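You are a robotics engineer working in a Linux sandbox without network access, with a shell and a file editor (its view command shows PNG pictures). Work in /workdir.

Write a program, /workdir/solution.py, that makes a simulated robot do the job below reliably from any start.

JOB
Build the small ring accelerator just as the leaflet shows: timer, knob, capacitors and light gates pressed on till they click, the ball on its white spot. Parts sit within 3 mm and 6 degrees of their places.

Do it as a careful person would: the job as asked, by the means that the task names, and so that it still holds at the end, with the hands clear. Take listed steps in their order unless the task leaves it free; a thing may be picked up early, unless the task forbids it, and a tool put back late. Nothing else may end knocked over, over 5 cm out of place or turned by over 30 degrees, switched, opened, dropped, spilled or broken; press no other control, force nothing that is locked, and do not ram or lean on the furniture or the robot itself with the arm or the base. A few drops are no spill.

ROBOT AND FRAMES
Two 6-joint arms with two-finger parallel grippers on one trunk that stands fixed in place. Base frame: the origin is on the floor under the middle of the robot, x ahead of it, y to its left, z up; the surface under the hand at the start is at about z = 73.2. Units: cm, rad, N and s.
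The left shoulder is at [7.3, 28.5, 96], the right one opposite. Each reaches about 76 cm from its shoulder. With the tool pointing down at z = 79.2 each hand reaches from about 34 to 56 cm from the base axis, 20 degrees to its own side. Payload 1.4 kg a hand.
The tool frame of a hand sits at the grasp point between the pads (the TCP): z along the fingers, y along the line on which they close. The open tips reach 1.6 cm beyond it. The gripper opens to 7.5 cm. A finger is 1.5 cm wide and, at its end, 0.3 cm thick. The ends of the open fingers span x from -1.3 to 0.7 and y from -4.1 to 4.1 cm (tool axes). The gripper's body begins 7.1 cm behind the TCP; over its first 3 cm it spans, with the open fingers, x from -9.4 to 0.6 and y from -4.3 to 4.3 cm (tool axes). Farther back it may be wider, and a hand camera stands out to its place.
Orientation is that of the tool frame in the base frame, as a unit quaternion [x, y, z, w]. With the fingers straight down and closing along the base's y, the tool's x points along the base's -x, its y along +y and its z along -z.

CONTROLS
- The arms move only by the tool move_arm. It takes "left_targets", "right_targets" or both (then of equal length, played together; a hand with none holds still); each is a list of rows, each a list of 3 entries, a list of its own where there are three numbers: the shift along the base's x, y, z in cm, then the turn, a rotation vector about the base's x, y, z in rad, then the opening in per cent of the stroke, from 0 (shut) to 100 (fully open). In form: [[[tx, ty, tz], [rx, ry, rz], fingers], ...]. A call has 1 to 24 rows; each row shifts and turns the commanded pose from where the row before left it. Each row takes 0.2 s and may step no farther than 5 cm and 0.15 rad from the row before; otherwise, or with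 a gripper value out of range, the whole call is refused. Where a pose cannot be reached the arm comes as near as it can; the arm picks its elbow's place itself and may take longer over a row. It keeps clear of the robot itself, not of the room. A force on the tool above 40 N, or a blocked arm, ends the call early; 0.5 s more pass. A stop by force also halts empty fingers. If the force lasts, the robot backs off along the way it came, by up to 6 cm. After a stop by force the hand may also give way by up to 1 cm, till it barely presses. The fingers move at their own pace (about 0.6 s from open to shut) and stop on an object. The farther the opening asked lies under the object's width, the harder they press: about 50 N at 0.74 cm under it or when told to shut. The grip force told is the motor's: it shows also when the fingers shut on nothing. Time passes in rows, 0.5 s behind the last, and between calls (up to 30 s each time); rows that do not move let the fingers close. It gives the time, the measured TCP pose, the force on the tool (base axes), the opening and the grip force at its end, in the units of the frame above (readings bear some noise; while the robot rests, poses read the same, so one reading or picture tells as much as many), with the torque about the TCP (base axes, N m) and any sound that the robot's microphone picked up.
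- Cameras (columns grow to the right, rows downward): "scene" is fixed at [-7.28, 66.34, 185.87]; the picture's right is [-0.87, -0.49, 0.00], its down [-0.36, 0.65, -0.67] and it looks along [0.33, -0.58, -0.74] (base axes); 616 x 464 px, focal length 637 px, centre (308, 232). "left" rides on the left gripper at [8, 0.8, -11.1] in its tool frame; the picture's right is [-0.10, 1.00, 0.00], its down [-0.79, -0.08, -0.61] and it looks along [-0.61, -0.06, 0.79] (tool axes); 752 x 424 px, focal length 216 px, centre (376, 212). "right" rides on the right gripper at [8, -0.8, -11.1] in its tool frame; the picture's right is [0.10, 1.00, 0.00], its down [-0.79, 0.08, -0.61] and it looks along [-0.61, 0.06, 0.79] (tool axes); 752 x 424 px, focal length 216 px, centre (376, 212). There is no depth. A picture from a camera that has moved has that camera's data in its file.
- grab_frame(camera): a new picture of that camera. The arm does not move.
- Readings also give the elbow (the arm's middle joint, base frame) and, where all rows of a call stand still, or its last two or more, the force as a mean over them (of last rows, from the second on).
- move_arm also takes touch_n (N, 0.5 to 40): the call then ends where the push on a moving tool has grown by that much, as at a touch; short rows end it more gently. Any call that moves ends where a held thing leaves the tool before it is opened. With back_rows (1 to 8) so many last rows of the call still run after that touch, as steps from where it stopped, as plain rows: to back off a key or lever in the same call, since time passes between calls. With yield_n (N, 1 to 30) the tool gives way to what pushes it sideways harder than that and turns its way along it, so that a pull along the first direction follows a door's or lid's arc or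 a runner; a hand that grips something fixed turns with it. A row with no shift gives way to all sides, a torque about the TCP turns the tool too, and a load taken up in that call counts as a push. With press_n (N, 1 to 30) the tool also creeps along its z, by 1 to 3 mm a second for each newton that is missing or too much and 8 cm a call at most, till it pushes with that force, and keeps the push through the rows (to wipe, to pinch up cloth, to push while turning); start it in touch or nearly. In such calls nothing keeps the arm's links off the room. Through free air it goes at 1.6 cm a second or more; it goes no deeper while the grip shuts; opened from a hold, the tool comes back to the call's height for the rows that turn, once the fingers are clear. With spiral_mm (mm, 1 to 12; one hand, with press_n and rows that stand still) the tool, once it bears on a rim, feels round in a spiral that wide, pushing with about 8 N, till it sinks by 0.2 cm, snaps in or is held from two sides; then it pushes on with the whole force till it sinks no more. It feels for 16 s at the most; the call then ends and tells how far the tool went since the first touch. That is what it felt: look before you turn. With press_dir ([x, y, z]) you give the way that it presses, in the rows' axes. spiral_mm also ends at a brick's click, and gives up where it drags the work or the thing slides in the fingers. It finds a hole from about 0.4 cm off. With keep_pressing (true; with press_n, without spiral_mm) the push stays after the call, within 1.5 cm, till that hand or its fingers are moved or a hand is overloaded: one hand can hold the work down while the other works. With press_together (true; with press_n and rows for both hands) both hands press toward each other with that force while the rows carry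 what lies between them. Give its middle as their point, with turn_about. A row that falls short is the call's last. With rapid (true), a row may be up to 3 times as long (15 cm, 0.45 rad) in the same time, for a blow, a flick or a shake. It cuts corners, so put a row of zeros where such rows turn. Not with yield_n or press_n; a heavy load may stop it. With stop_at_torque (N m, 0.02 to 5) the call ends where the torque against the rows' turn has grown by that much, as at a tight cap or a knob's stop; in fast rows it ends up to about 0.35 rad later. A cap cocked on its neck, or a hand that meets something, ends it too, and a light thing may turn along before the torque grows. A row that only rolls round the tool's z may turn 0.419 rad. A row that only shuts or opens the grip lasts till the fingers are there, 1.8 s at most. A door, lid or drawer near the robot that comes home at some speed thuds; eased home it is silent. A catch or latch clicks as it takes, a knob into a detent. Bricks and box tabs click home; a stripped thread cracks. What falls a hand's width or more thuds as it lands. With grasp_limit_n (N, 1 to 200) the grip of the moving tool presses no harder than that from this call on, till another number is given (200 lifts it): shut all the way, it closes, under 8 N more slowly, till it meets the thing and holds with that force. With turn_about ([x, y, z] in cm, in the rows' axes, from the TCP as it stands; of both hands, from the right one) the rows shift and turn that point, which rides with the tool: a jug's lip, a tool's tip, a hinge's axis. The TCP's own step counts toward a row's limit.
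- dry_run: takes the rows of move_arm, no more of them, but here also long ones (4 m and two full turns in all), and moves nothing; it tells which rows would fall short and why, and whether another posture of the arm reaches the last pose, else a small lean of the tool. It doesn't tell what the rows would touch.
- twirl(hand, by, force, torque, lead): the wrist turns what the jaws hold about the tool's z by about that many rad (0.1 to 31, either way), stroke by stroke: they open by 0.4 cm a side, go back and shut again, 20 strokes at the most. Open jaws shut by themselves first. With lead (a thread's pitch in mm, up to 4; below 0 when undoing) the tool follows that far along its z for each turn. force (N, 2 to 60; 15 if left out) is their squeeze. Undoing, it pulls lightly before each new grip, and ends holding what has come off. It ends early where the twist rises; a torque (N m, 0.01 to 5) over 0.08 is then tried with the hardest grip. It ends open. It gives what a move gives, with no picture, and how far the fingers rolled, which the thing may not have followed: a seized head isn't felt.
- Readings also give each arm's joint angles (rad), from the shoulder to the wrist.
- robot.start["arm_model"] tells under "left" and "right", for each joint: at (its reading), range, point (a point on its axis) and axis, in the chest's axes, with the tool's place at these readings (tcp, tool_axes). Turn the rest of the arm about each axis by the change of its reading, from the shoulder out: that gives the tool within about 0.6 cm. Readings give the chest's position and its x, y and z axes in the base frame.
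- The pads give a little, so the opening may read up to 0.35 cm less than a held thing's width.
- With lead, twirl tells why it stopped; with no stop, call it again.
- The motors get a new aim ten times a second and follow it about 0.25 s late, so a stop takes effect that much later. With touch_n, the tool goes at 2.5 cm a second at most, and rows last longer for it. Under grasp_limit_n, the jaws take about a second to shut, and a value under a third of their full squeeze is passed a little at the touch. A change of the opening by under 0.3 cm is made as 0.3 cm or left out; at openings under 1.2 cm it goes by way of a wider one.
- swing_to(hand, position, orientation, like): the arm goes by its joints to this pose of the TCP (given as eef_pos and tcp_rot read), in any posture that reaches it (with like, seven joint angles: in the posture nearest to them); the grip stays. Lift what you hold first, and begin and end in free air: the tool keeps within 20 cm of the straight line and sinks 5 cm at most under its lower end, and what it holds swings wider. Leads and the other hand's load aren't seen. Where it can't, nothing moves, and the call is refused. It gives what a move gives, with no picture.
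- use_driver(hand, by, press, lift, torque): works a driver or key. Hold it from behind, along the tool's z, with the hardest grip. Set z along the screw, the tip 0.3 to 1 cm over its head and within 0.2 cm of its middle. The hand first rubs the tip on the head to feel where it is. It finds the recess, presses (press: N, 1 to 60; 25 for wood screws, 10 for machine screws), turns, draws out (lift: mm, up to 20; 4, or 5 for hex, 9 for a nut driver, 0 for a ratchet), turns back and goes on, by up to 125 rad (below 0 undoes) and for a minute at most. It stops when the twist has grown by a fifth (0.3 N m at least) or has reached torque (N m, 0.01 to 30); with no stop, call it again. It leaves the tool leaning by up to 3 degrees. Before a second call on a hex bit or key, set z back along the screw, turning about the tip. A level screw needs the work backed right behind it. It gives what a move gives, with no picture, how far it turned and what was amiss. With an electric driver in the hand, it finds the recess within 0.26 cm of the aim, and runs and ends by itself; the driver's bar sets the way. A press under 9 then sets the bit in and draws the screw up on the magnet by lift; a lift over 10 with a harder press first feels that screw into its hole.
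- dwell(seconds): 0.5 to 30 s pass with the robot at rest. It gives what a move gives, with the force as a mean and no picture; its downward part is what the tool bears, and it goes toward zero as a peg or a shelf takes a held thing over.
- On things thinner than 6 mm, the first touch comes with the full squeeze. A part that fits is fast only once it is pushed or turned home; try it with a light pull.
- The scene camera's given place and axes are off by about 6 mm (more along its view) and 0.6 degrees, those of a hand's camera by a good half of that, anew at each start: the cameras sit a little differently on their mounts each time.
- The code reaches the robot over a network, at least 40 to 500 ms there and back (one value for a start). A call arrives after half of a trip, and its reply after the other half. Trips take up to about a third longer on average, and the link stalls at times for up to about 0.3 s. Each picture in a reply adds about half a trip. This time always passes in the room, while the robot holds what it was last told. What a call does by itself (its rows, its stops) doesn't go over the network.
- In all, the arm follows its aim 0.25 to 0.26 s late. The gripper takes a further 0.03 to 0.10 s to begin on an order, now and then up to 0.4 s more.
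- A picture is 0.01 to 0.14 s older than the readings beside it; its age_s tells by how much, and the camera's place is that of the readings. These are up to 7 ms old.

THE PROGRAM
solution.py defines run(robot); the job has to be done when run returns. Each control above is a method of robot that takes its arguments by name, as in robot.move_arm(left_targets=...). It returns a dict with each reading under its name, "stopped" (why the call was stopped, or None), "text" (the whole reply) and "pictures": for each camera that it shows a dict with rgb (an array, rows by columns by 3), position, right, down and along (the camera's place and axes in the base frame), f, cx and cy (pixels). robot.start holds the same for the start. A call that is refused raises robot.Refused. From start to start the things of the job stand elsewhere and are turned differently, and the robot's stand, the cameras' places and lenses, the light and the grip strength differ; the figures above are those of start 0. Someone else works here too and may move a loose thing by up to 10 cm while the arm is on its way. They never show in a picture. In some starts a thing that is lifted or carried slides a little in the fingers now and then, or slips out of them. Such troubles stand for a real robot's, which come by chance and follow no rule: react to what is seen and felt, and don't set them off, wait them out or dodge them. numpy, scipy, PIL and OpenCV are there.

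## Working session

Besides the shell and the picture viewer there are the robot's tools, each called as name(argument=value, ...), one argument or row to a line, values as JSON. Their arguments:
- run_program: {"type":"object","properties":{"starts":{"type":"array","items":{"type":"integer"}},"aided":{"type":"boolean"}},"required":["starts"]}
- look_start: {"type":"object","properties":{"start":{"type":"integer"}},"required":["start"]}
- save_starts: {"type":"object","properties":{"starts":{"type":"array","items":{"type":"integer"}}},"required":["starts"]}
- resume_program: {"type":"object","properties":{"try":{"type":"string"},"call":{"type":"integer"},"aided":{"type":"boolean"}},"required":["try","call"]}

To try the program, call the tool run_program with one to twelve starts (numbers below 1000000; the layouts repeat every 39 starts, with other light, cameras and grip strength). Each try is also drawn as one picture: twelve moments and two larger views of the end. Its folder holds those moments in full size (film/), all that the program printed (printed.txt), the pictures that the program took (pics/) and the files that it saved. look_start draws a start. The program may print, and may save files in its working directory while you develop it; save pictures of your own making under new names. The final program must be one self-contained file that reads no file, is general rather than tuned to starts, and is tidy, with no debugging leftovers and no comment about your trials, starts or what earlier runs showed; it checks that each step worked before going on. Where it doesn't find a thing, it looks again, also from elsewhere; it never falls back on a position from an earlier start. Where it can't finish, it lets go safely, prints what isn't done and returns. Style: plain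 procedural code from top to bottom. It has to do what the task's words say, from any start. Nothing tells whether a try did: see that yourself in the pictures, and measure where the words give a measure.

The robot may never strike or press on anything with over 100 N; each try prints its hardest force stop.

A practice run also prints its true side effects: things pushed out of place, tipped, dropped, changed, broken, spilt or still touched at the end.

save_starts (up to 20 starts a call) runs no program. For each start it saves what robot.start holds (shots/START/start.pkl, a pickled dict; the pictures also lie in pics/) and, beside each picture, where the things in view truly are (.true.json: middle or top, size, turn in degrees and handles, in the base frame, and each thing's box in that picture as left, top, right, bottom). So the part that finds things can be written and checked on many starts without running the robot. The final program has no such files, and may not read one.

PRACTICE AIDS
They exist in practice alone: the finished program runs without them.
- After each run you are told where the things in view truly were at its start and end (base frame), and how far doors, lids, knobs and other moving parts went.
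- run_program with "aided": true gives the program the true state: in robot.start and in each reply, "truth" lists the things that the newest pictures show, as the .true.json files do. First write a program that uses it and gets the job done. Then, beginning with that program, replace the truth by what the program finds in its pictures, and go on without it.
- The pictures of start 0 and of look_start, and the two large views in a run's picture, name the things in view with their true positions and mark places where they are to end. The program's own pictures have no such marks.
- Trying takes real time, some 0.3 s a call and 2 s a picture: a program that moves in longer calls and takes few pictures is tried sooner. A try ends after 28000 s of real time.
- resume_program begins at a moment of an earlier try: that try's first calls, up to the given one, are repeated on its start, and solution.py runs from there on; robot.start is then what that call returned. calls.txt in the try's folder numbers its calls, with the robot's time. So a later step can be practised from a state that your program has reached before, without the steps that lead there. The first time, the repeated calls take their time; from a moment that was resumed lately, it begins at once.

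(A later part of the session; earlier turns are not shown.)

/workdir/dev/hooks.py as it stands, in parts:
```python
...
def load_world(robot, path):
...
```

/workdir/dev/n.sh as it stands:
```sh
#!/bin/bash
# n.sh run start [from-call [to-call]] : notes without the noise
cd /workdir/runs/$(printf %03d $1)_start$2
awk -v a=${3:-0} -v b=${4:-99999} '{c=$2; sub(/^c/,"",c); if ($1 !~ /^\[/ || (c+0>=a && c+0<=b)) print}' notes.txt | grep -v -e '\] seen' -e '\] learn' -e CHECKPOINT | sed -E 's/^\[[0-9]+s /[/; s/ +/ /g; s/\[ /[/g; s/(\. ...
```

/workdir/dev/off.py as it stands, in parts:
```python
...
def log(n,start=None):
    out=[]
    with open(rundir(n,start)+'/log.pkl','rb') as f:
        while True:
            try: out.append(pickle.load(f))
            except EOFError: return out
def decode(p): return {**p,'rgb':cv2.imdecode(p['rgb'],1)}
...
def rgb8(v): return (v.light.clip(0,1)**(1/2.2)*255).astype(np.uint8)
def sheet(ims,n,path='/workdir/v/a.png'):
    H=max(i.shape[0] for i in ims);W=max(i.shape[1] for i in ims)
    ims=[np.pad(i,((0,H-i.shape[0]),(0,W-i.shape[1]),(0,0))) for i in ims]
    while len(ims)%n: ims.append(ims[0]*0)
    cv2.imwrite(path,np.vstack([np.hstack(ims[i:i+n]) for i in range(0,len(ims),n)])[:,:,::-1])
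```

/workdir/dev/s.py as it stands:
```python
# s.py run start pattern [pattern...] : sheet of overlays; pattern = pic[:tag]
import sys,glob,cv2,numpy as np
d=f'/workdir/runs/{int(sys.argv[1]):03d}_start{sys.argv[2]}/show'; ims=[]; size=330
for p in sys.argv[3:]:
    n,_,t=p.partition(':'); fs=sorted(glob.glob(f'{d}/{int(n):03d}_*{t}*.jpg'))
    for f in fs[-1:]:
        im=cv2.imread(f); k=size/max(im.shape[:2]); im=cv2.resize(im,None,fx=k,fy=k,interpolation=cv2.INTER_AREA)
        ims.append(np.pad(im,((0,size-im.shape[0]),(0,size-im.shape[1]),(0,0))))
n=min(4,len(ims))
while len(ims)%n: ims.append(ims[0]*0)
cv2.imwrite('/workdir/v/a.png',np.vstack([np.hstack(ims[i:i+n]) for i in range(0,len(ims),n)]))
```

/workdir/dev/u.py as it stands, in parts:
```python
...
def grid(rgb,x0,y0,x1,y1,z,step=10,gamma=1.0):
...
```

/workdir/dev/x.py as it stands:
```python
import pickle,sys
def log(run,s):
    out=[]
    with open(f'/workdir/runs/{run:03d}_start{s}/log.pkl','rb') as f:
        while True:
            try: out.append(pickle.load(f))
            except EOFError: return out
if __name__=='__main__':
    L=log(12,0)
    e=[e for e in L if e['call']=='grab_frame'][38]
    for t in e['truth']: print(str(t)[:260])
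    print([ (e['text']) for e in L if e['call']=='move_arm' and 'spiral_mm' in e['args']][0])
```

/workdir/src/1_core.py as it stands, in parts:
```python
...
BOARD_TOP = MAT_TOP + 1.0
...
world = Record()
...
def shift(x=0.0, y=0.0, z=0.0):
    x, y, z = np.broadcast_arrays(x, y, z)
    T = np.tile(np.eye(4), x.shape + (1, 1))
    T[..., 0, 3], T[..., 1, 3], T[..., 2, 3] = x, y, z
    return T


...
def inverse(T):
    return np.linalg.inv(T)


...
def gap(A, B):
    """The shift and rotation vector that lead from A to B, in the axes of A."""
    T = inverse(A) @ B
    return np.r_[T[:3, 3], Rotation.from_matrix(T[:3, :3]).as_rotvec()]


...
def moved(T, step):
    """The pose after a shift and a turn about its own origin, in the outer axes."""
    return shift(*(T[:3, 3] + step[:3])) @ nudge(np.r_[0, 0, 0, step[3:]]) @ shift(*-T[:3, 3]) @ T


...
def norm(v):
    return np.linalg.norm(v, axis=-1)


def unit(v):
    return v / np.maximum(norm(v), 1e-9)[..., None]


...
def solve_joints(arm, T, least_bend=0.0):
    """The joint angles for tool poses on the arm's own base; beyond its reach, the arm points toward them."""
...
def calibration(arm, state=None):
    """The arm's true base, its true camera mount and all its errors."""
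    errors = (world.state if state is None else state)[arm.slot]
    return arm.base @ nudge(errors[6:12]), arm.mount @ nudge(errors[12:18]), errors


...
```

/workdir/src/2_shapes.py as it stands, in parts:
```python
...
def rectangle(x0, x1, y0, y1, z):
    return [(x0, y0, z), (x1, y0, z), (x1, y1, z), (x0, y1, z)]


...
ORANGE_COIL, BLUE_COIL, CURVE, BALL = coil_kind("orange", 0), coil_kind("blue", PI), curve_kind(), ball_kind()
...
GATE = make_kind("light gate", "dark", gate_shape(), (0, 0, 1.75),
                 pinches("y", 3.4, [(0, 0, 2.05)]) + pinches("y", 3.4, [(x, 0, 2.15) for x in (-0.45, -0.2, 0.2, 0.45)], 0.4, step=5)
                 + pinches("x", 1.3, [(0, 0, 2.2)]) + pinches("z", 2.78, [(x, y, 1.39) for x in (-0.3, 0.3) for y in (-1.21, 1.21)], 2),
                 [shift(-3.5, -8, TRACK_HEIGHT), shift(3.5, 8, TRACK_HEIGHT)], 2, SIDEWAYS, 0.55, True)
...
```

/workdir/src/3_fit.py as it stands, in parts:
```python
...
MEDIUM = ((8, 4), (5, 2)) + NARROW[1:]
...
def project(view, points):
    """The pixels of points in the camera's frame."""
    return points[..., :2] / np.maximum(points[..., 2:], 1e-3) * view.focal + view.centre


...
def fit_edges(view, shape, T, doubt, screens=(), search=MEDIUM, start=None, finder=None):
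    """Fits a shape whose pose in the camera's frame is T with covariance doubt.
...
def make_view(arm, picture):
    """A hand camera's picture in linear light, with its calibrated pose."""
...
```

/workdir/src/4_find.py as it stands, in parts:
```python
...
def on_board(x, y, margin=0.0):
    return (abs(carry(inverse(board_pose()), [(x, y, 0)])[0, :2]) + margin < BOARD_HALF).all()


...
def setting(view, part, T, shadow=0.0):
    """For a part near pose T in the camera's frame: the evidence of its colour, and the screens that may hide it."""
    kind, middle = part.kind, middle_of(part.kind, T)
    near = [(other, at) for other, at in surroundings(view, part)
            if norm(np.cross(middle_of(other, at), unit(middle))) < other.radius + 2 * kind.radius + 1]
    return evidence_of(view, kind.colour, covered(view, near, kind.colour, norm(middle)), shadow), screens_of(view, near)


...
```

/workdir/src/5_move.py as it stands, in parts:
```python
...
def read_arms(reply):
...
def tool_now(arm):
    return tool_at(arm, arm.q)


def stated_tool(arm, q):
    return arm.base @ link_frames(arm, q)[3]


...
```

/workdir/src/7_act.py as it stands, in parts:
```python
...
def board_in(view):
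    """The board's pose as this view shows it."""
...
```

View /workdir/v/b.png

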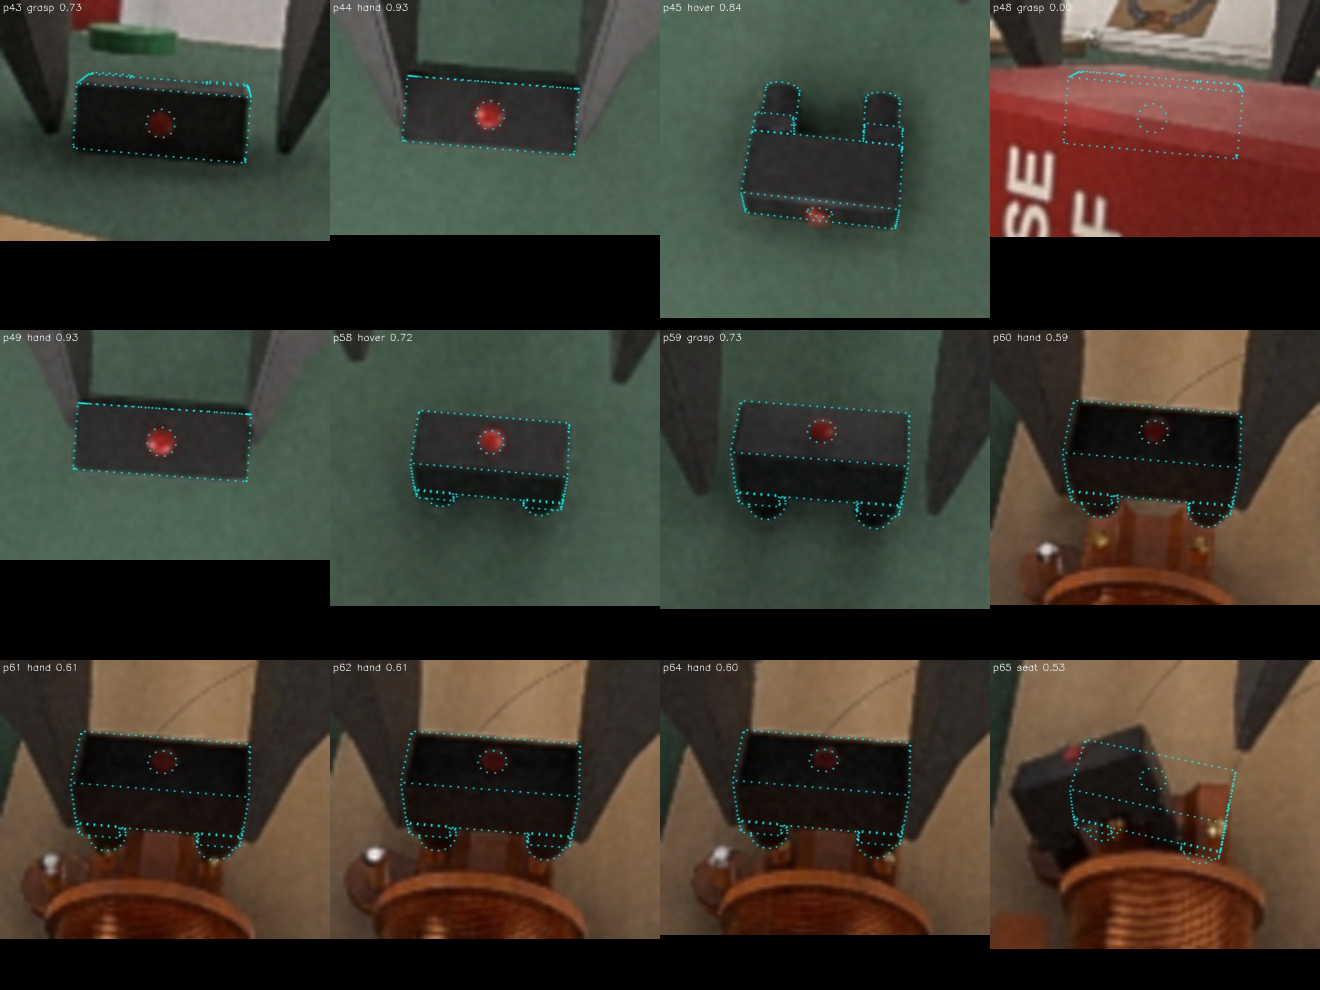

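```bash
cd /workdir/dev; cat > x3.py <<'E'
from off import *
import re
# estimated against true offsets of the held part from its place, in tool axes (mm)
names={'light gate':('light gate',1.4),'blue coil':('blue coil stage',0),'orange coil':('orange coil stage',0)}
run=int(sys.argv[1])
for s in sys.argv[2:]:
    L=log(run,s); n=0
    for i,e in enumerate(L):
        if e['call']!='grab_frame': continue
        n+=1
        if not any(a['load'] is not None for a in e['world']['arms']): continue
        S.load_world(None,e['world']); arm=[a for a in world.arms if a.load is not None][0]; part=arm.load; kind=part.kind
        if kind is not GATE: continue
        P=tool_now(arm)@arm.in_hand
        if not on_board(*P[:2,3]): continue
        v=make_view(arm,decode(e['pictures'][arm.name]))
        B=board_in(v)
        mount=calibration(arm)[1]
        ev,sc=setting(v,part,inverse(mount)@arm.usual_hold,0.5)
        k=fit_edges(v,kind.shape,inverse(mount)@arm.usual_hold,arm.hold_doubt,sc,MEDIUM[1:])
        tb=[t for t in e['truth'] if t['name']=='ring board'][0]
        est=lambda H:(inverse(B)@tool_now(arm)@H@shift(z=1.41))[:3,3]
        g=est(arm.usual_hold)
        ts=[B[:3,:3].T@(np.array(t['centre'])-[*tb['centre'][:2],BOARD_TOP]) for t in e['truth'] if t['name']=='light gate']
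        if not ts: continue
        t=min(ts,key=lambda t:norm(t-g))
        R=(inverse(B)@tool_now(arm))[:3,:3]; place=min(kind.places,key=lambda p:norm(p[:3,3]-g))[:3,3]+[0,0,1.41]
        x=unit(R[:,0]*[1,1,0]); A=np.array([x,np.cross([0,0,1],x),[0,0,1]])
        print(s,n,'true',(A@(t-place)*10).round(1),'err usual',(A@(g-t)*10).round(1),'err fit',(A@(est(mount@k.pose)-t)*10).round(1),'tilt',gap(arm.usual_hold,mount@k.pose)[3:].round(3)*57)
E
python x3.py 12 1 2 3 4 6 2>&1 | grep -v -e learn -e '^\[' | sed -E 's/ +/ /g; s/\[ /[/g'
```

```text
1 52 true [-4.3 -1.2 22.2] err usual [0.5 -0.6 0.2] err fit [0.4 -0.4 0.5] tilt [0.68 0.4 -0.74]
1 53 true [-0.4 -0. 10.4] err usual [0.9 -0.6 -0.5] err fit [1. -0.5 -0.5] tilt [0.57 0.06 -0.85]
1 60 true [0.2 0.8 21. ] err usual [-0.8 -0.4 -0.9] err fit [-0.5 -0.5 -0.8] tilt [-0.11 1.37 -0.4 ]
1 61 true [0.1 0.9 12.1] err usual [-0.5 -0.5 -0.6] err fit [-0.3 -0.6 -0.7] tilt [-0.06 -0.06 -0.06]
1 62 true [-1. 0.7 7.8] err usual [0.1 -0.6 -0.1] err fit [0.2 -0.7 -0.3] tilt [0. -0.23 -0.06]
1 63 true [0.6 -3.2 12. ] err usual [-0.9 -1.1 -1.2] err fit [-0.8 -1.2 -1.4] tilt [0. -0.74 -0.29]
1 64 true [-0.6 -2.4 7.7] err usual [-0.4 -0.1 -0.3] err fit [-0.3 -0.3 -0.5] tilt [-0.17 -0.17 -0.29]
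2 56 true [0.4 0.6 20.9] err usual [0.5 -0.6 -1.5] err fit [0.5 -0.8 -0.7] tilt [0.06 2.45 -0.17]
2 57 true [4.6 3.5 9.9] err usual [0.4 -1.1 -1.5] err fit [0.3 -1.2 -0.7] tilt [0.74 2.74 -0.63]
2 58 true [-9.1 -3.4 19.5] err usual [1.3 -0.5 -1.2] err fit [1.4 -0.6 -0.4] tilt [0.06 2.45 -0.17]
2 59 true [-1.8 0.8 16. ] err usual [1.1 -0.9 -2.2] err fit [1.2 -1.2 -1.4] tilt [0.17 2.56 -0.63]
2 60 true [-8.1 -3.2 14.8] err usual [3.7 -0.1 -3.5] err fit [3.7 -0.3 -2.7] tilt [0.51 2.51 -0.4 ]
2 61 true [2.6 0.7 9.2] err usual [0.7 -1.2 -1.3] err fit [0.6 -1.2 -0.5] tilt [0.06 2.62 -0.51]
2 71 true [-2. -2.6 22.3] err usual [-1.1 0.1 2. ] err fit [-1.3 0.6 2.1] tilt [-1.82 1.65 -0.11]
2 72 true [-2.7 0.4 9.2] err usual [1. -0.4 2.1] err fit [1.3 -0.5 2.9] tilt [-0.46 -0.4 -0.17]
2 73 true [-2.7 0.4 8.1] err usual [0.8 -0.3 2.9] err fit [1.2 -0.4 3.8] tilt [-0.46 -0.23 -0.34]
2 74 true [-2.6 0.4 7.9] err usual [0.8 -0.3 3.1] err fit [1.1 -0.4 3.8] tilt [-0.29 -0.23 -0.06]
2 75 true [-2.7 0.5 8. ] err usual [1.2 -0.3 2.9] err fit [1.3 -0.4 3.3] tilt [-0.17 -0.4 0. ]
2 76 true [-2.7 0.4 8. ] err usual [1.2 -0.2 2.9] err fit [1.3 -0.4 3.1] tilt [0.06 -0.29 -0.06]
2 77 true [-2.8 0.5 7.9] err usual [1.6 -0.3 2.9] err fit [1.5 -0.5 3. ] tilt [0.17 -0.46 0.17]
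2 78 true [-2.6 0.5 7.9] err usual [1.4 -0.2 2.9] err fit [1.2 -0.4 2.8] tilt [0.17 -0.4 0.17]
3 50 true [-0.2 2.1 23.9] err usual [-0.3 0. -1.5] err fit [-0.3 0.3 -1.4] tilt [-0.23 -0.34 -1.14]
3 51 true [1. 0. 12.1] err usual [-0.5 -0.8 -2.2] err fit [-0.3 -0.4 -2.1] tilt [-0.51 1.14 -0.63]
3 61 true [-0.5 -1.1 21.9] err usual [-0.4 -0.3 -1.9] err fit [-0.4 0. -1.5] tilt [-0.06 0.74 0.29]
3 62 true [0.5 -0.3 12.1] err usual [-0.2 0.3 -2.5] err fit [-0.3 0.5 -2.5] tilt [-0.51 0.34 1.25]
4 50 true [2. 0.2 22.5] err usual [-0.1 -0.3 -2.1] err fit [-0.2 -0.2 -1.9] tilt [-0.74 1.03 -0.68]
4 51 true [1. -1.6 14.3] err usual [0.4 -0.1 -1.6] err fit [-0.1 0. -1.4] tilt [-0.11 -0.46 0.17]
4 62 true [0.9 2.3 25.4] err usual [-0.6 0.2 -1.9] err fit [-0.2 0.2 -1.7] tilt [0.29 -0.23 -0.68]
4 63 true [-0.9 -0.8 11.4] err usual [0.1 0.7 -1.3] err fit [0.5 0.8 -1.3] tilt [-0.06 0.4 -1.14]
6 53 true [-3.8 -1.3 24. ] err usual [0.6 0.8 -0.9] err fit [0.8 0.7 -0.3] tilt [-0.74 0.17 -1.2 ]
6 54 true [1.3 -0.1 12. ] err usual [0.1 0.7 -1.1] err fit [0.4 0.4 -0.9] tilt [-0.11 -0.23 -1.03]
6 61 true [-2.6 0. 22.9] err usual [1.1 0.4 -0.5] err fit [1.3 0.2 -0.8] tilt [0.17 0.46 -0.68]
6 62 true [-1.3 0.1 13. ] err usual [0.4 0.3 -0.9] err fit [0.6 0.1 -1.2] tilt [-0.11 1.43 -0.63]
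```

```bash
cd /workdir; dev/n.sh 12 2 409 425 | grep -v recheck | cut -c1-140; python dev/s.py 12 2 78:board 79:seat 80:hover 62:seat; cd dev; python - <<'E'
from x import *
for s in (0,2,3,4,6):
    L=log(12,s); e=[e for e in L if e['call']=='grab_frame'][-1]
    print(s,[(t['name'][:6],t['centre'],t['yaw'],t['tilt'],t['foot_top_z']) for t in e['truth'] if 'gate' in t['name'] or 'coil' in t['name']])
E
```

```text
[c409 p78] settle [-1.4 -0.5 -1.8 0.0 0.3 -0.2]
[c410 p78] settle [-2.3 0.3 -2.1 -0.1 0.3 -0.0]
[c411 p78] settle [-0.7 -0.6 -1.5 0.0 0.2 0.0]
[c412 p78] TEXT ['heard: snap', 'stopped in row 1 (right hand): the force on the tool passed its limit at 40 N (the readings are from after 
[c412 p78] settle [-0.4 -1.2 2.3 -0.1 0.2 0.1]
[c413 p78] lower [-0.3 -0.5 -6.1 -0.1 0.2 0.1] lag [0. 0. 0.] [0.6 1.3 1.4]
[c414 p78] lower [-0.7 -0.9 -6.4 -0.0 0.1 0.0] lag [-0.8 -0.9 -3.1] [-1.3 0.5 1.3]
[c415 p78] lower [-1.3 -0.2 -5.8 -0.0 0.2 -0.0] lag [-2.2 -1.1 -5.4] [0.6 0.6 3.8]
[c416 p78] held at [-1.5 0.3 -6.3 -0.0 0.2 0.1] True
[c419 p78] rise [2.9 -0.0 -1.1 0.1 -0.6 -0.1] lag [3.0 -0.0 3.6] [-0.4 -0.7 0.4]
[c420 p78] rise [0.0 0.0 -12.1 -0.0 0.2 -0.1] lag [3.1 -0.0 3.5] [0.1 0.4 -0.2]
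[c421 p78] rise [-1.5 -1.0 -42.2 -0.0 0.3 -0.2] lag [1.4 -1.0 1.4] [-0.2 0.3 -0.9]
[c422 p79] refit 0.8 0.5 [-0.0 0.3 -0.0 -0.4 -0.0 0.0] free 0.0 [0.3 -0.2 0.6 -2.2 -3.1 0.9]
[c425 p80] TROUBLE no grasp suits the part
0 [('orange', [31.3, -33.5, 76.7], -93.0, 0, [74.3, 79.2]), ('blue c', [48.6, -34.4, 76.7], 87.0, 0, [74.3, 79.2]), ('light ', [47.7, -37.8, 78.3], -94.0, 0, [76.9, 79.7]), ('light ', [32.1, -30.1, 78.3], 87.0, 0, [76.9, 79.7])]
2 [('orange', [42.1, -4.8, 76.7], 179.0, 0, [74.3, 79.2]), ('blue c', [41.8, -22.2, 76.7], -1.0, 0, [74.3, 79.2]), ('light ', [45.5, -5.5, 78.3], -1.0, 0, [76.9, 79.7]), ('light ', [38.4, -21.5, 78.3], 179.0, 0, [76.9, 79.7])]
3 [('orange', [30.1, -22.5, 76.7], -94.0, 0, [74.3, 79.2]), ('blue c', [47.5, -23.8, 76.7], 86.0, 0, [74.3, 79.2]), ('light ', [46.6, -27.2, 78.3], -94.0, 0, [76.9, 79.7]), ('light ', [31.1, -19.2, 78.3], 86.0, 0, [76.9, 79.7])]
4 [('orange', [32.5, -23.3, 76.7], -92.0, 0, [74.3, 79.2]), ('blue c', [49.9, -24.0, 76.7], 88.0, 0, [74.3, 79.2]), ('light ', [33.3, -19.9, 78.3], 87.0, 0, [76.9, 79.7]), ('light ', [49.1, -27.3, 78.3], -91.0, 0, [76.9, 79.7])]
6 [('orange', [26.2, -6.8, 76.7], -94.0, 0, [74.3, 79.2]), ('blue c', [43.4, -8.1, 76.7], 86.0, 0, [74.3, 79.2]), ('light ', [42.5, -11.5, 78.3], -94.0, 0, [76.9, 79.7]), ('light ', [27.1, -3.5, 78.3], -94.0, 0, [76.9, 79.7])]
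```

View /workdir/v/a.png

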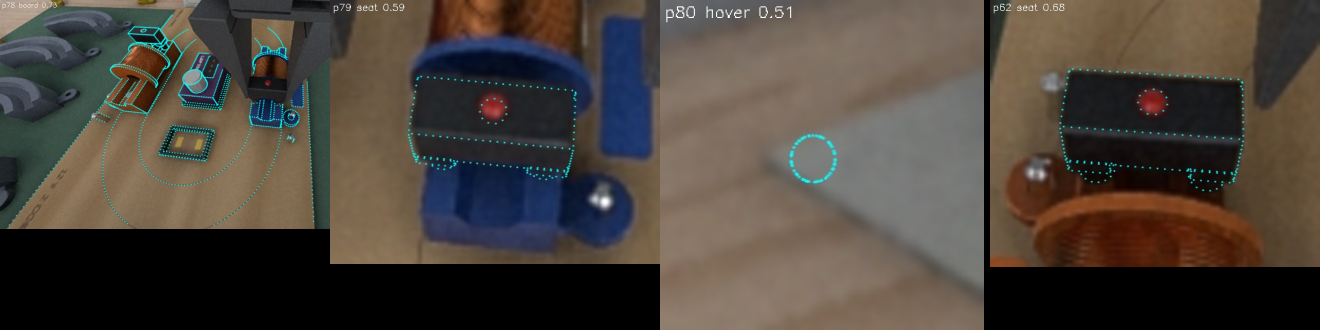

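```bash
cd /workdir/dev; cat > x4.py <<'E'
from off import *
ims=[]
for s in (0,1,2,3,4,6,7):
    L=log(12,s); G=[e for e in L if e['call']=='grab_frame']; e=G[-1]
    print(s,any('heard' in g.get('text','') for g in G),[(t['name'],t['centre']) for t in e['truth'] if 'ball' in t['name']], [l for x in L[-12:] for l in x.get('text','').split('\n') if 'heard' in l])
    S.load_world(None,e['world']); arm=world.arms[e['args']['camera']=='right']
    v=make_view(arm,decode(e['pictures'][arm.name])); B=board_in(v); T=inverse(v.pose)@B@BALL.places[0]
    c=project(v,T[:3,3]).astype(int); im=rgb8(v)[c[1]-32:c[1]+32,c[0]-32:c[0]+32]; im=cv2.resize(im,None,fx=5,fy=5,interpolation=cv2.INTER_CUBIC)
    r=v.focal*0.7/T[2,3]*5; p=(project(v,T[:3,3])-c+32.5)*5
    for a in np.arange(0,6.28,.3): cv2.circle(im,(int(p[0]+r*np.cos(a)),int(p[1]+r*np.sin(a))),1,(0,255,255),-1)
    ims.append(im[::-1,::-1])
sheet(ims,4)
E
python x4.py | grep -v '^\[.*s c'
```

```text
0 False [('running ball', [31.7, -36.7, 76.9])] []
1 False [('running ball', [25.5, -21.9, 76.9])] []
2 False [('running ball', [38.5, -5.4, 76.9])] []
3 False [('running ball', [30.6, -25.8, 76.9])] []
4 False [('running ball', [33.0, -26.9, 76.9])] []
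6 False [('running ball', [26.6, -10.1, 76.9])] []
7 False [('running ball', [32.7, -26.7, 76.9])] []
```

View /workdir/v/a.png

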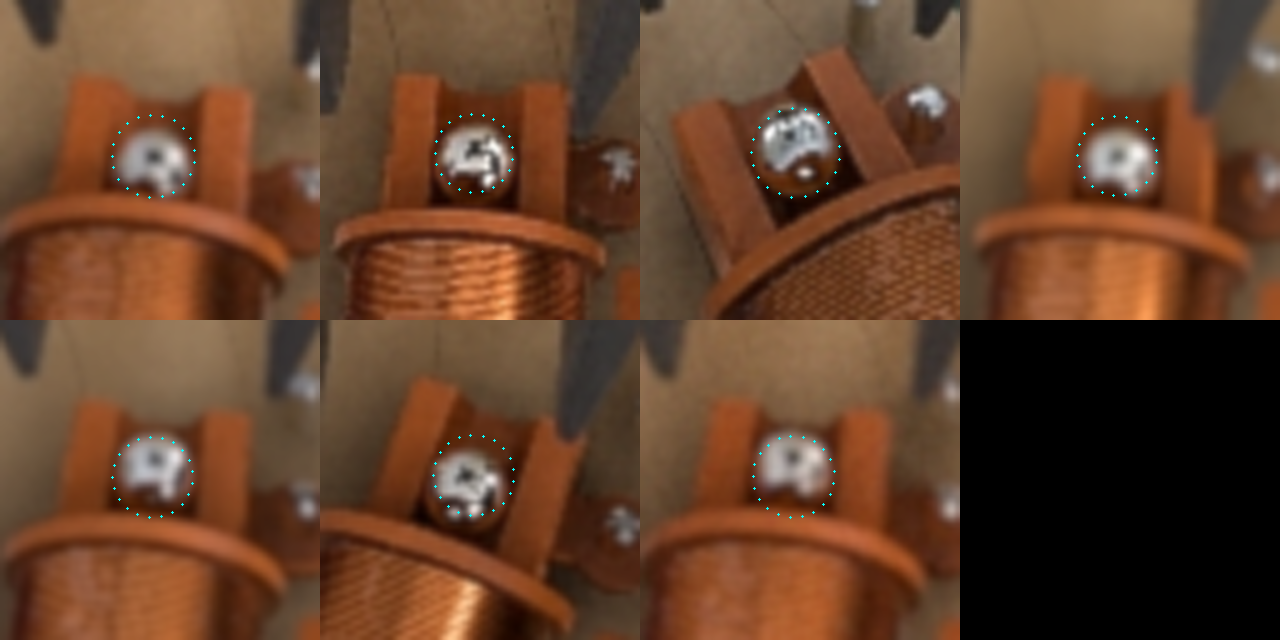

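```bash
cd /workdir/dev; cat > x3.py <<'E'
from off import *
run=int(sys.argv[1])
for s in sys.argv[2:]:
    L=log(run,s); n=0; was=False
    for i,e in enumerate(L):
        if e['call']!='grab_frame': continue
        n+=1
        held=[a for a in e['world']['arms'] if a['load'] is not None and e['world']['parts'][a['load']]['kind']=='ball']
        if not held and not was: continue
        was=bool(held)
        S.load_world(None,e['world']); arm=world.arms[e['args']['camera']=='right']
        v=make_view(arm,decode(e['pictures'][arm.name]))
        B=board_in(v); mount=calibration(arm)[1]
        tb=[t for t in e['truth'] if t['name']=='ring board']; ts=[t for t in e['truth'] if t['name']=='running ball']
        if tb: TB=tb[0]
        else: TB=[t for t in L[0]['truth'] if t['name']=='ring board'][0]
        place=BALL.places[0][:3,3]
        t=B[:3,:3].T@(np.array(ts[0]['centre'])-[*TB['centre'][:2],BOARD_TOP+.05]) if ts else np.full(3,np.nan)
        est=lambda H:(inverse(B)@tool_now(arm)@H)[:3,3]
        R=(inverse(B)@tool_now(arm))[:3,:3]
        if held: print(s,n,'true',((t-place)*10).round(1),'est usual',((est(arm.usual_hold)-place)*10).round(1),'toolx',R[:,0].round(1),'z',R[:,2].round(1),'hold',arm.usual_hold[:3,3].round(2))
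        else: print(s,n,'END',((t-place)*10).round(1))
E
python x3.py 12 0 1 2 3 4 6 7 2>&1 | grep -v -e learn -e '^\[' | sed -E 's/ +/ /g; s/\[ /[/g'; cd ..; for s in 0 3 6; do tail -22 runs/012_start$s/notes.txt | grep -E 'lower|held|rise|refit' | tail -7| sed -E 's/^\[[0-9]+s /[/; s/ +/ /g; s/\[ /[/g; s/(\.[0-9])[0-9]+/\1/g' | cut -c1-130; done
```

```text
0 103 true [-2.4 -0.4 24.7] est usual [-0.4 -0. 18.8] toolx [-1. 0. 0.] z [-0. -0. -1.] hold [0.22 0. 1.27]
0 104 true [-4.1 -1.6 15.5] est usual [-1.9 -1.7 10. ] toolx [-1. -0. 0.] z [-0. -0. -1.] hold [0.22 0. 1.27]
0 105 END [-3. -0.5 0.5]
1 77 true [2.5 -0.2 24.5] est usual [1.7 -1. 25.4] toolx [-1. -0. 0.2] z [-0.2 0. -1. ] hold [-0.22 0. 0.99]
1 78 true [1.2 1.7 10.5] est usual [0.4 0.9 11.7] toolx [-1. -0. 0.2] z [-0.2 0. -1. ] hold [-0.22 0. 0.99]
1 79 END [-1.8 0.4 0.6]
2 89 true [-0.8 1.2 23.4] est usual [0. 1.6 24.8] toolx [-0.9 0.5 -0. ] z [0. -0. -1.] hold [0.16 0. 1.23]
2 90 true [-1. -1.1 12.1] est usual [0.5 -0.3 13.1] toolx [-0.9 0.5 0. ] z [0. 0. -1.] hold [0.16 0. 1.23]
2 91 END [-0.5 -0.7 0.6]
3 66 true [-0.3 0.4 23.6] est usual [-0.7 0.5 25. ] toolx [-1. 0. 0.] z [-0. 0. -1.] hold [-0.09 -0. 1.03]
3 67 true [0.9 0.6 11.7] est usual [0.2 0.6 12.5] toolx [-1. -0. -0.] z [0. 0. -1.] hold [-0.09 -0. 1.03]
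3 68 END [-3.3 0.2 0.7]
4 67 true [-1.1 -0.7 27.6] est usual [-1.7 -0.3 27.1] toolx [-1. 0. -0.] z [0. -0. -1.] hold [0.02 0. 1.13]
4 68 true [-1. 0.2 12.3] est usual [-1.4 0.5 12.5] toolx [-1. -0. 0.] z [-0. 0. -1.] hold [0.02 0. 1.13]
4 69 END [-0.2 -0.8 0.5]
6 66 true [-1.6 -1.9 28.4] est usual [-0.6 -1.6 28.3] toolx [-1. -0.3 0.2] z [-0.2 -0. -1. ] hold [0.07 0. 1.21]
6 67 true [0. -2.6 10.4] est usual [0.5 -2.3 10.2] toolx [-1. -0.3 0.2] z [-0.2 -0. -1. ] hold [0.07 0. 1.21]
6 68 END [-3.5 0. 0.5]
7 58 true [-2.4 -0.7 26.2] est usual [-2. -0.5 26.2] toolx [-1. -0. 0.] z [-0. -0. -1.] hold [-0.18 0. 1.19]
7 59 true [0.4 -1.4 11.5] est usual [0.5 -1.7 11.2] toolx [-1. 0. -0.] z [0. -0. -1.] hold [-0.18 0. 1.19]
7 60 END [0.4 0.5 0.3]
[c643 p104] lower [1.2 -0.7 -3.4 -0.1 -0.2 -0.2] lag [2.3 -1.6 -6.1] [-1.1 -0.2 8. ]
[c644 p104] lower [0.7 -0.3 -3.3 -0.2 -0.2 -0.1] lag [3.0 -2. -9.1 ] [-2. -0.7 8.3]
[c645 p104] held at [0.6 -0.6 -3.4 -0.3 -0.1 -0.0] False
[c648 p104] rise [1.7 -1.0 -1.3 -0.0 -0.4 -0.0] lag [1.8 -1.0 3.5] [1.4 -0.2 -1.5]
[c649 p104] rise [-1.0 -0.0 -12.7 0.2 0.2 0. ] lag [0.7 -1.0 2.8] [1.7 -0.8 0. ]
[c650 p104] rise [1.0 -0.4 -39.8 0.2 0.1 -0.1] lag [1.8 -1.5 3.0] [0.4 -0.8 -0.4]
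[c651 p105] refit 0.5 0.4 [0.3 0.2 0.1 -0.0 0.0 0. ] free 0.1 [-1.8 -0.1 -1.8 0.0 -0.1 -0. ]
[c290 p67] lower [-1.1 -1.0 -4. -0.3 0.3 -0.2] lag [-1.2 -1.3 -4.7 ] [-1.9 -1.5 6.1]
[c291 p67] lower [-1.3 -1.1 -3.9 -0.5 0.2 0.1] lag [-2.6 -2.4 -7.6] [-2.2 -1.5 8.3]
[c292 p67] held at [-0.8 -0.7 -3.4 -0.5 0.2 -0.0] False
[c295 p67] rise [4.5 -0.7 -2.4 -0.1 -0.9 -0.0] lag [4.5 -0.8 2.6] [0.4 1.2 -0.4]
[c296 p67] rise [-0.4 1.0 -11.5 0.3 -0.0 -0.1] lag [4.1 0.2 3.1] [1.6 0.3 -0.7]
[c297 p67] rise [0.2 -0.1 -40.1 0.3 0.0 -0.1] lag [4.3 0. 3.0] [-0.5 0.4 -1.2]
[c298 p68] refit 0.6 0.5 [0.2 0.1 0.1 -0.0 0.0 -0. ] free 0.0 [-1.9 -0.7 -1.1 0.0 -0.1 -0. ]
[c313 p67] lower [-1.8 -1.7 -4.3 -0.5 0.4 -0.1] lag [-3.4 -2.2 -3.8] [0.6 0.5 1.9]
[c314 p67] lower [-1.9 -2.7 -4.4 -0.9 0.4 0.1] lag [-5.5 -4.9 -6.7] [-1.5 -1.5 5.6]
[c315 p67] held at [-2.2 -1.9 -4.1 -0.8 0.4 0.1] False
[c318 p67] rise [1.8 1.6 -2.6 0.2 -0.4 0.0] lag [1.9 1.5 2.2] [0.8 0.3 0. ]
[c319 p67] rise [-1.7 0.1 -12.1 -0.0 0.1 0.1] lag [0.1 1.7 2.1] [0.1 0.7 -0.3]
[c320 p67] rise [-0.4 0.4 -40.6 -0.1 0.3 0. ] lag [-0.2 2.1 1.5 ] [0.3 0.4 -0.9]
[c321 p68] refit 0.5 0.4 [0.1 0.5 0.0 -0.0 0.0 0. ] free 0.2 [-2.5 0.4 -1.5 -0.0 -0.2 0. ]
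```

```bash
cd /workdir/dev; cat > x3.py <<'E'
from off import *
for s in (1,3,6,4):
    L=log(12,s); gi=[i for i,e in enumerate(L) if e['call']=='grab_frame']
    e=L[gi[-2]]; S.load_world(None,e['world']); arm=world.arms[e['args']['camera']=='right']
    v=make_view(arm,decode(e['pictures'][arm.name])); B=board_in(v); print(s)
    for i in range(gi[-1]-7,gi[-1]-1):
        read_arms(L[i]); P=inverse(B)@tool_now(arm)@arm.usual_hold
        print('  ',i,((P[:3,3]-BALL.places[0][:3,3])*10).round(1),arm.opening,(B[:3,:3].T@arm.force).round(1),(B[:3,:3].T@np.sum([r[0] for r in L[i]['args']['right_targets']],0)*10).round(1))
E
python x3.py 2>&1 | grep -v -e learn -e '^\[' | sed -E 's/ +/ /g; s/\[ /[/g'
```

```text
1
 354 [-0.4 -0.6 6.1] 1.22 [2.6 -1. 11.5] [2. -1. -3.]
 355 [-0.7 -0.6 5.9] 1.22 [4.9 -1.6 16.7] [1.6 -0.8 -2.9]
 356 [-2.9 0. 7.8] 1.22 [0.8 1.2 -1.7] [-6.9 3.3 10.9]
 357 [-2.3 2. 7.9] 3.22 [0.1 0.9 -0. ] [0. 0. 0.]
 358 [-2. -1.2 12.1] 3.22 [0.3 0. -0.6] [-0. 0.1 5. ]
 359 [-2.3 1.5 18.9] 3.22 [-0.5 -0.4 -0.9] [-0.4 3.2 8. ]
3
 291 [-3.2 1.8 5.9] 1.2 [1.6 -2.1 8.3] [1.1 -1.1 -3.1]
 292 [-2.7 1.3 5.5] 1.2 [0.8 -2.1 9.7] [1.2 -1.3 -3.1]
 293 [-2.7 2.3 6.5] 1.2 [-0.8 -1. 1.7] [-3. 3.9 9.7]
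 294 [-2.8 5.8 7. ] 3.2 [-0.3 -0.2 -0.1] [0. 0. 0.]
 295 [-3.3 1.1 9.5] 3.2 [-1.2 0.3 -0.4] [-0. 0. 5.1]
 296 [-1.8 6.3 18.5] 3.2 [-0.4 1.6 -0.7] [0.5 4.7 9.7]
6
 314 [-3.2 1.8 4.4] 1.21 [1.6 -1.4 5.6] [1.9 -1.8 -2.9]
 315 [-2.3 2.1 4.1] 1.21 [1.1 -1.2 8.1] [2.9 -1.9 -2.9]
 316 [-3.7 1. 4.6] 1.21 [0.3 0.1 0. ] [-8. 6.9 9.9]
 317 [-4.5 2.8 5.5] 3.22 [0.5 1.1 1.1] [0. 0. 0.]
 318 [-2.7 0.9 8.1] 3.22 [-0.4 0.8 -0. ] [0. 0.1 5. ]
 319 [-4.5 4.6 17.7] 3.22 [-0.7 0. -0.3] [-1.7 1.9 9.3]
4
 321 [-0. 1.2 4.5] 1.22 [1. -0.4 8.1] [-0.9 -1.2 -3. ]
 322 [-0.5 1.2 4. ] 1.22 [0.6 -1.8 10.8] [-0.1 -1.3 -3.1]
 323 [-0.1 0.5 5.4] 1.22 [0.6 -0.5 0.1] [0.2 5.9 10.3]
 324 [-0.1 2.1 5.8] 3.19 [-0.1 -0.8 0.4] [0. 0. 0.]
 325 [-0.4 0.8 8. ] 3.19 [-0. 0.4 -0.9] [0. 0. 5.]
 326 [0.4 2.2 18.2] 3.19 [0.1 -0.4 -1.2] [0.3 1.2 9.9]
```

```bash
cd /workdir/dev; cat > x5.py <<'E'
from off import *
import matplotlib; matplotlib.use('Agg'); import matplotlib.pyplot as plt
fig,ax=plt.subplots(4,4,figsize=(14,12))
for r,s in enumerate((0,3,4,6)):
    L=log(12,s); arm=Record(name='right',side=1,base=shift(6,-30,96)); rows=[]
    aim=None; prev=None; ok=True
    for e in L:
        if e['call']=='grab_frame': continue
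        q=np.delete(e['right_joint angles'],2)
        t=e['args'].get('right_targets')
        if aim is None or 'now the measured' in e['text']: aim=stated_tool(arm,q); prev=None; ok=True; continue
        if 'press_n' in e['args']: ok=False
        if t:
            for row in t: aim=moved(aim,np.r_[row[0],row[1]])
        c=solve_joints(arm,inverse(arm.base)@aim)
        if ok and prev is not None and t and len(t)==1 and norm(np.array(t[0][0]))<1.5 and abs(e['right_ft_force'][2])<3.5 and q[2]>.7: rows.append(np.r_[c-prev[1],c-q,prev[0]-prev[1],q-prev[1]])
        prev=c,q
    R=np.array(rows)*1000
    for j in range(4):
        ax[r,j].scatter(R[:,j],R[:,6+j],c=np.sign(R[:,j]-R[:,12+j]),s=10,cmap='coolwarm'); ax[r,j].set_xlim(-35,35); ax[r,j].set_ylim(-25,25); ax[r,j].plot([-25,25],[-25,25],'k',lw=.4); ax[r,j].grid(); ax[r,j].set_title(f'{s} joint{j}')
plt.tight_layout(); plt.savefig('/workdir/v/a.png',dpi=80)
E
python x5.py
```

```text
Traceback (most recent call last):
  File "/workdir/dev/x5.py", line 2, in <module>
    import matplotlib; matplotlib.use('Agg'); import matplotlib.pyplot as plt
    ^^^^^^^^^^^^^^^^^
ModuleNotFoundError: No module named 'matplotlib'
```

```bash
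cd /workdir/dev; cat >> off.py <<'E'
def scat(x,y,lim,title='',c=None,n=300):
    im=np.full((n,n,3),255,np.uint8); P=lambda a,b:(int((a-lim[0])/(lim[1]-lim[0])*n),int(n-(b-lim[2])/(lim[3]-lim[2])*n))
    cv2.line(im,P(lim[0],0),P(lim[1],0),(170,)*3); cv2.line(im,P(0,lim[2]),P(0,lim[3]),(170,)*3); cv2.line(im,P(-999,-999),P(999,999),(210,)*3); cv2.rectangle(im,(0,0),(n-1,n-1),(0,0,0))
    for i,(a,b) in enumerate(zip(x,y)): cv2.circle(im,P(a,b),2,[(0,0,220),(220,0,0),(0,160,0),(0,0,0)][0 if c is None else int(c[i])],-1)
    cv2.putText(im,title,(4,14),0,.45,(0,0,0)); return im
E
python - <<'E'
s=open('x5.py').read()
s=s.replace("import matplotlib; matplotlib.use('Agg'); import matplotlib.pyplot as plt\nfig,ax=plt.subplots(4,4,figsize=(14,12))","ims=[]")
s=s[:s.index("        ax[r,j]")]+"        ims.append(scat(R[:,j],R[:,6+j],(-30,30,-20,20),f'{s} joint{j}',R[:,j]>R[:,12+j]))\nsheet(ims,4)\n"
open('x5.py','w').write(s)
E
python x5.py
```

```text
(no output)
```

View /workdir/v/a.png

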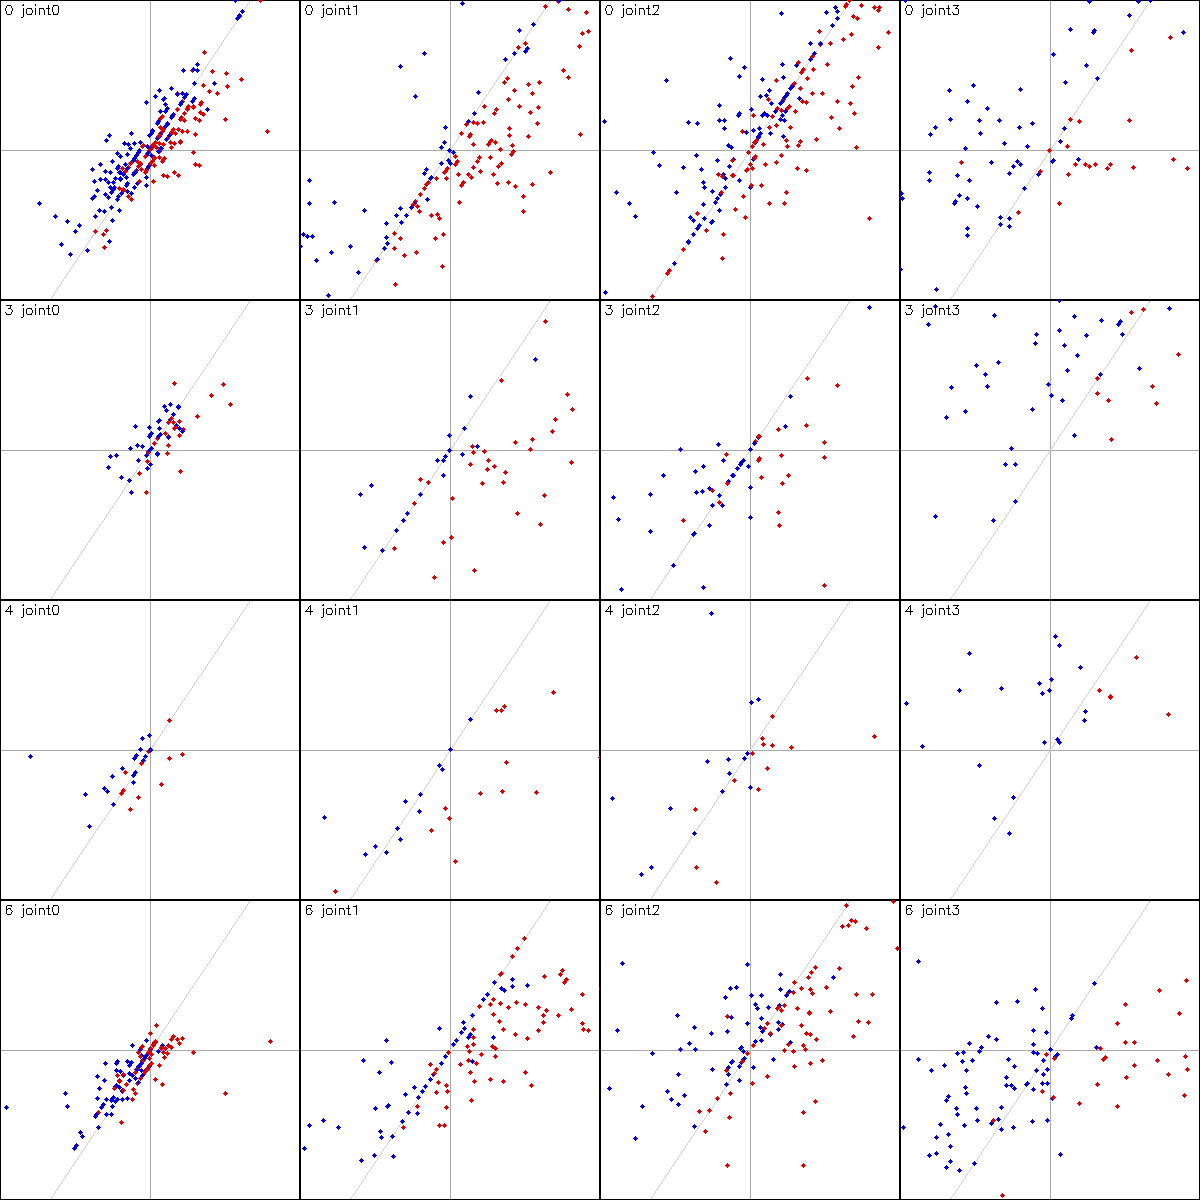

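```bash
cd /workdir/dev; cat > x5.py <<'E'
from off import *
ims=[]
for r,s in enumerate((0,2,6)):
    L=log(12,s); arm=Record(name='right',side=1,base=shift(6,-30,96)); rows=[]
    aim=None; prev=None; ok=True; ext=np.zeros(6)
    for e in L:
        if e['call']=='grab_frame': continue
        q=np.delete(e['right_joint angles'],2)
        t=e['args'].get('right_targets')
        if aim is None or 'now the measured' in e['text']: aim=stated_tool(arm,q); prev=None; ok=True; continue
        if 'press_n' in e['args']: ok=False
        if t:
            for row in t: aim=moved(aim,np.r_[row[0],row[1]])
        c=solve_joints(arm,inverse(arm.base)@aim)
        small=t and len(t)==1 and norm(np.array(t[0][0]))<1.5 and abs(e['right_ft_force'][2])<3.5 and q[2]>.7
        if ok and prev is not None and small and prev[2]: rows.append(np.r_[c-prev[0],q-prev[1],prev[3],prev[4]])
        prev=c,q,small,(c-prev[0] if prev else c*0),(q-prev[1] if prev else c*0)
    R=np.array(rows)*1000
    for j in range(4):
        sg=np.sign(R[:,12+j])
        ims.append(scat(R[:,j]*sg,R[:,6+j]*sg,(-25,25,-25,25),f'{s} joint{j}',(abs(R[:,18+j])>1.5)*1))
    for j in range(6):
        A=np.c_[R[:,j],R[:,12+j],R[:,18+j]]; w=np.linalg.lstsq(A,R[:,6+j],rcond=None)[0]
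        print(s,j,w,'rms',(R[:,6+j]-R[:,j]).std().round(1),(R[:,6+j]-A@w).std().round(1))
sheet(ims,4)
E
python x5.py
```

```text
0 0 [ 0.9   0.19 -0.14] rms 2.2 2.2
0 1 [ 0.75  0.36 -0.24] rms 5.2 4.6
0 2 [ 1.02  0.05 -0.02] rms 4.1 4.1
0 3 [ 0.93  0.18 -0.19] rms 6.6 6.5
0 4 [ 0.93 -0.1   0.17] rms 3.1 2.9
0 5 [ 0.81  0.3  -0.22] rms 3.0 2.8
2 0 [ 0.73  0.29 -0.32] rms 1.7 1.6
2 1 [ 0.81  0.21 -0.14] rms 5.1 4.8
2 2 [ 0.96  0.05 -0.02] rms 5.5 5.4
2 3 [ 0.91  0.2  -0.16] rms 6.2 6.1
2 4 [ 0.9   0.03 -0.02] rms 1.8 1.8
2 5 [ 0.97  0.12 -0.13] rms 2.3 2.3
6 0 [ 0.89  0.07 -0.05] rms 1.7 1.6
6 1 [0.82 0.08 0.02] rms 5.1 4.2
6 2 [ 0.86  0.28 -0.2 ] rms 5.7 4.8
6 3 [ 0.87  0.31 -0.25] rms 6.5 5.8
6 4 [ 0.97 -0.1   0.12] rms 2.1 2.1
6 5 [ 0.93  0.18 -0.17] rms 2.8 2.7
```

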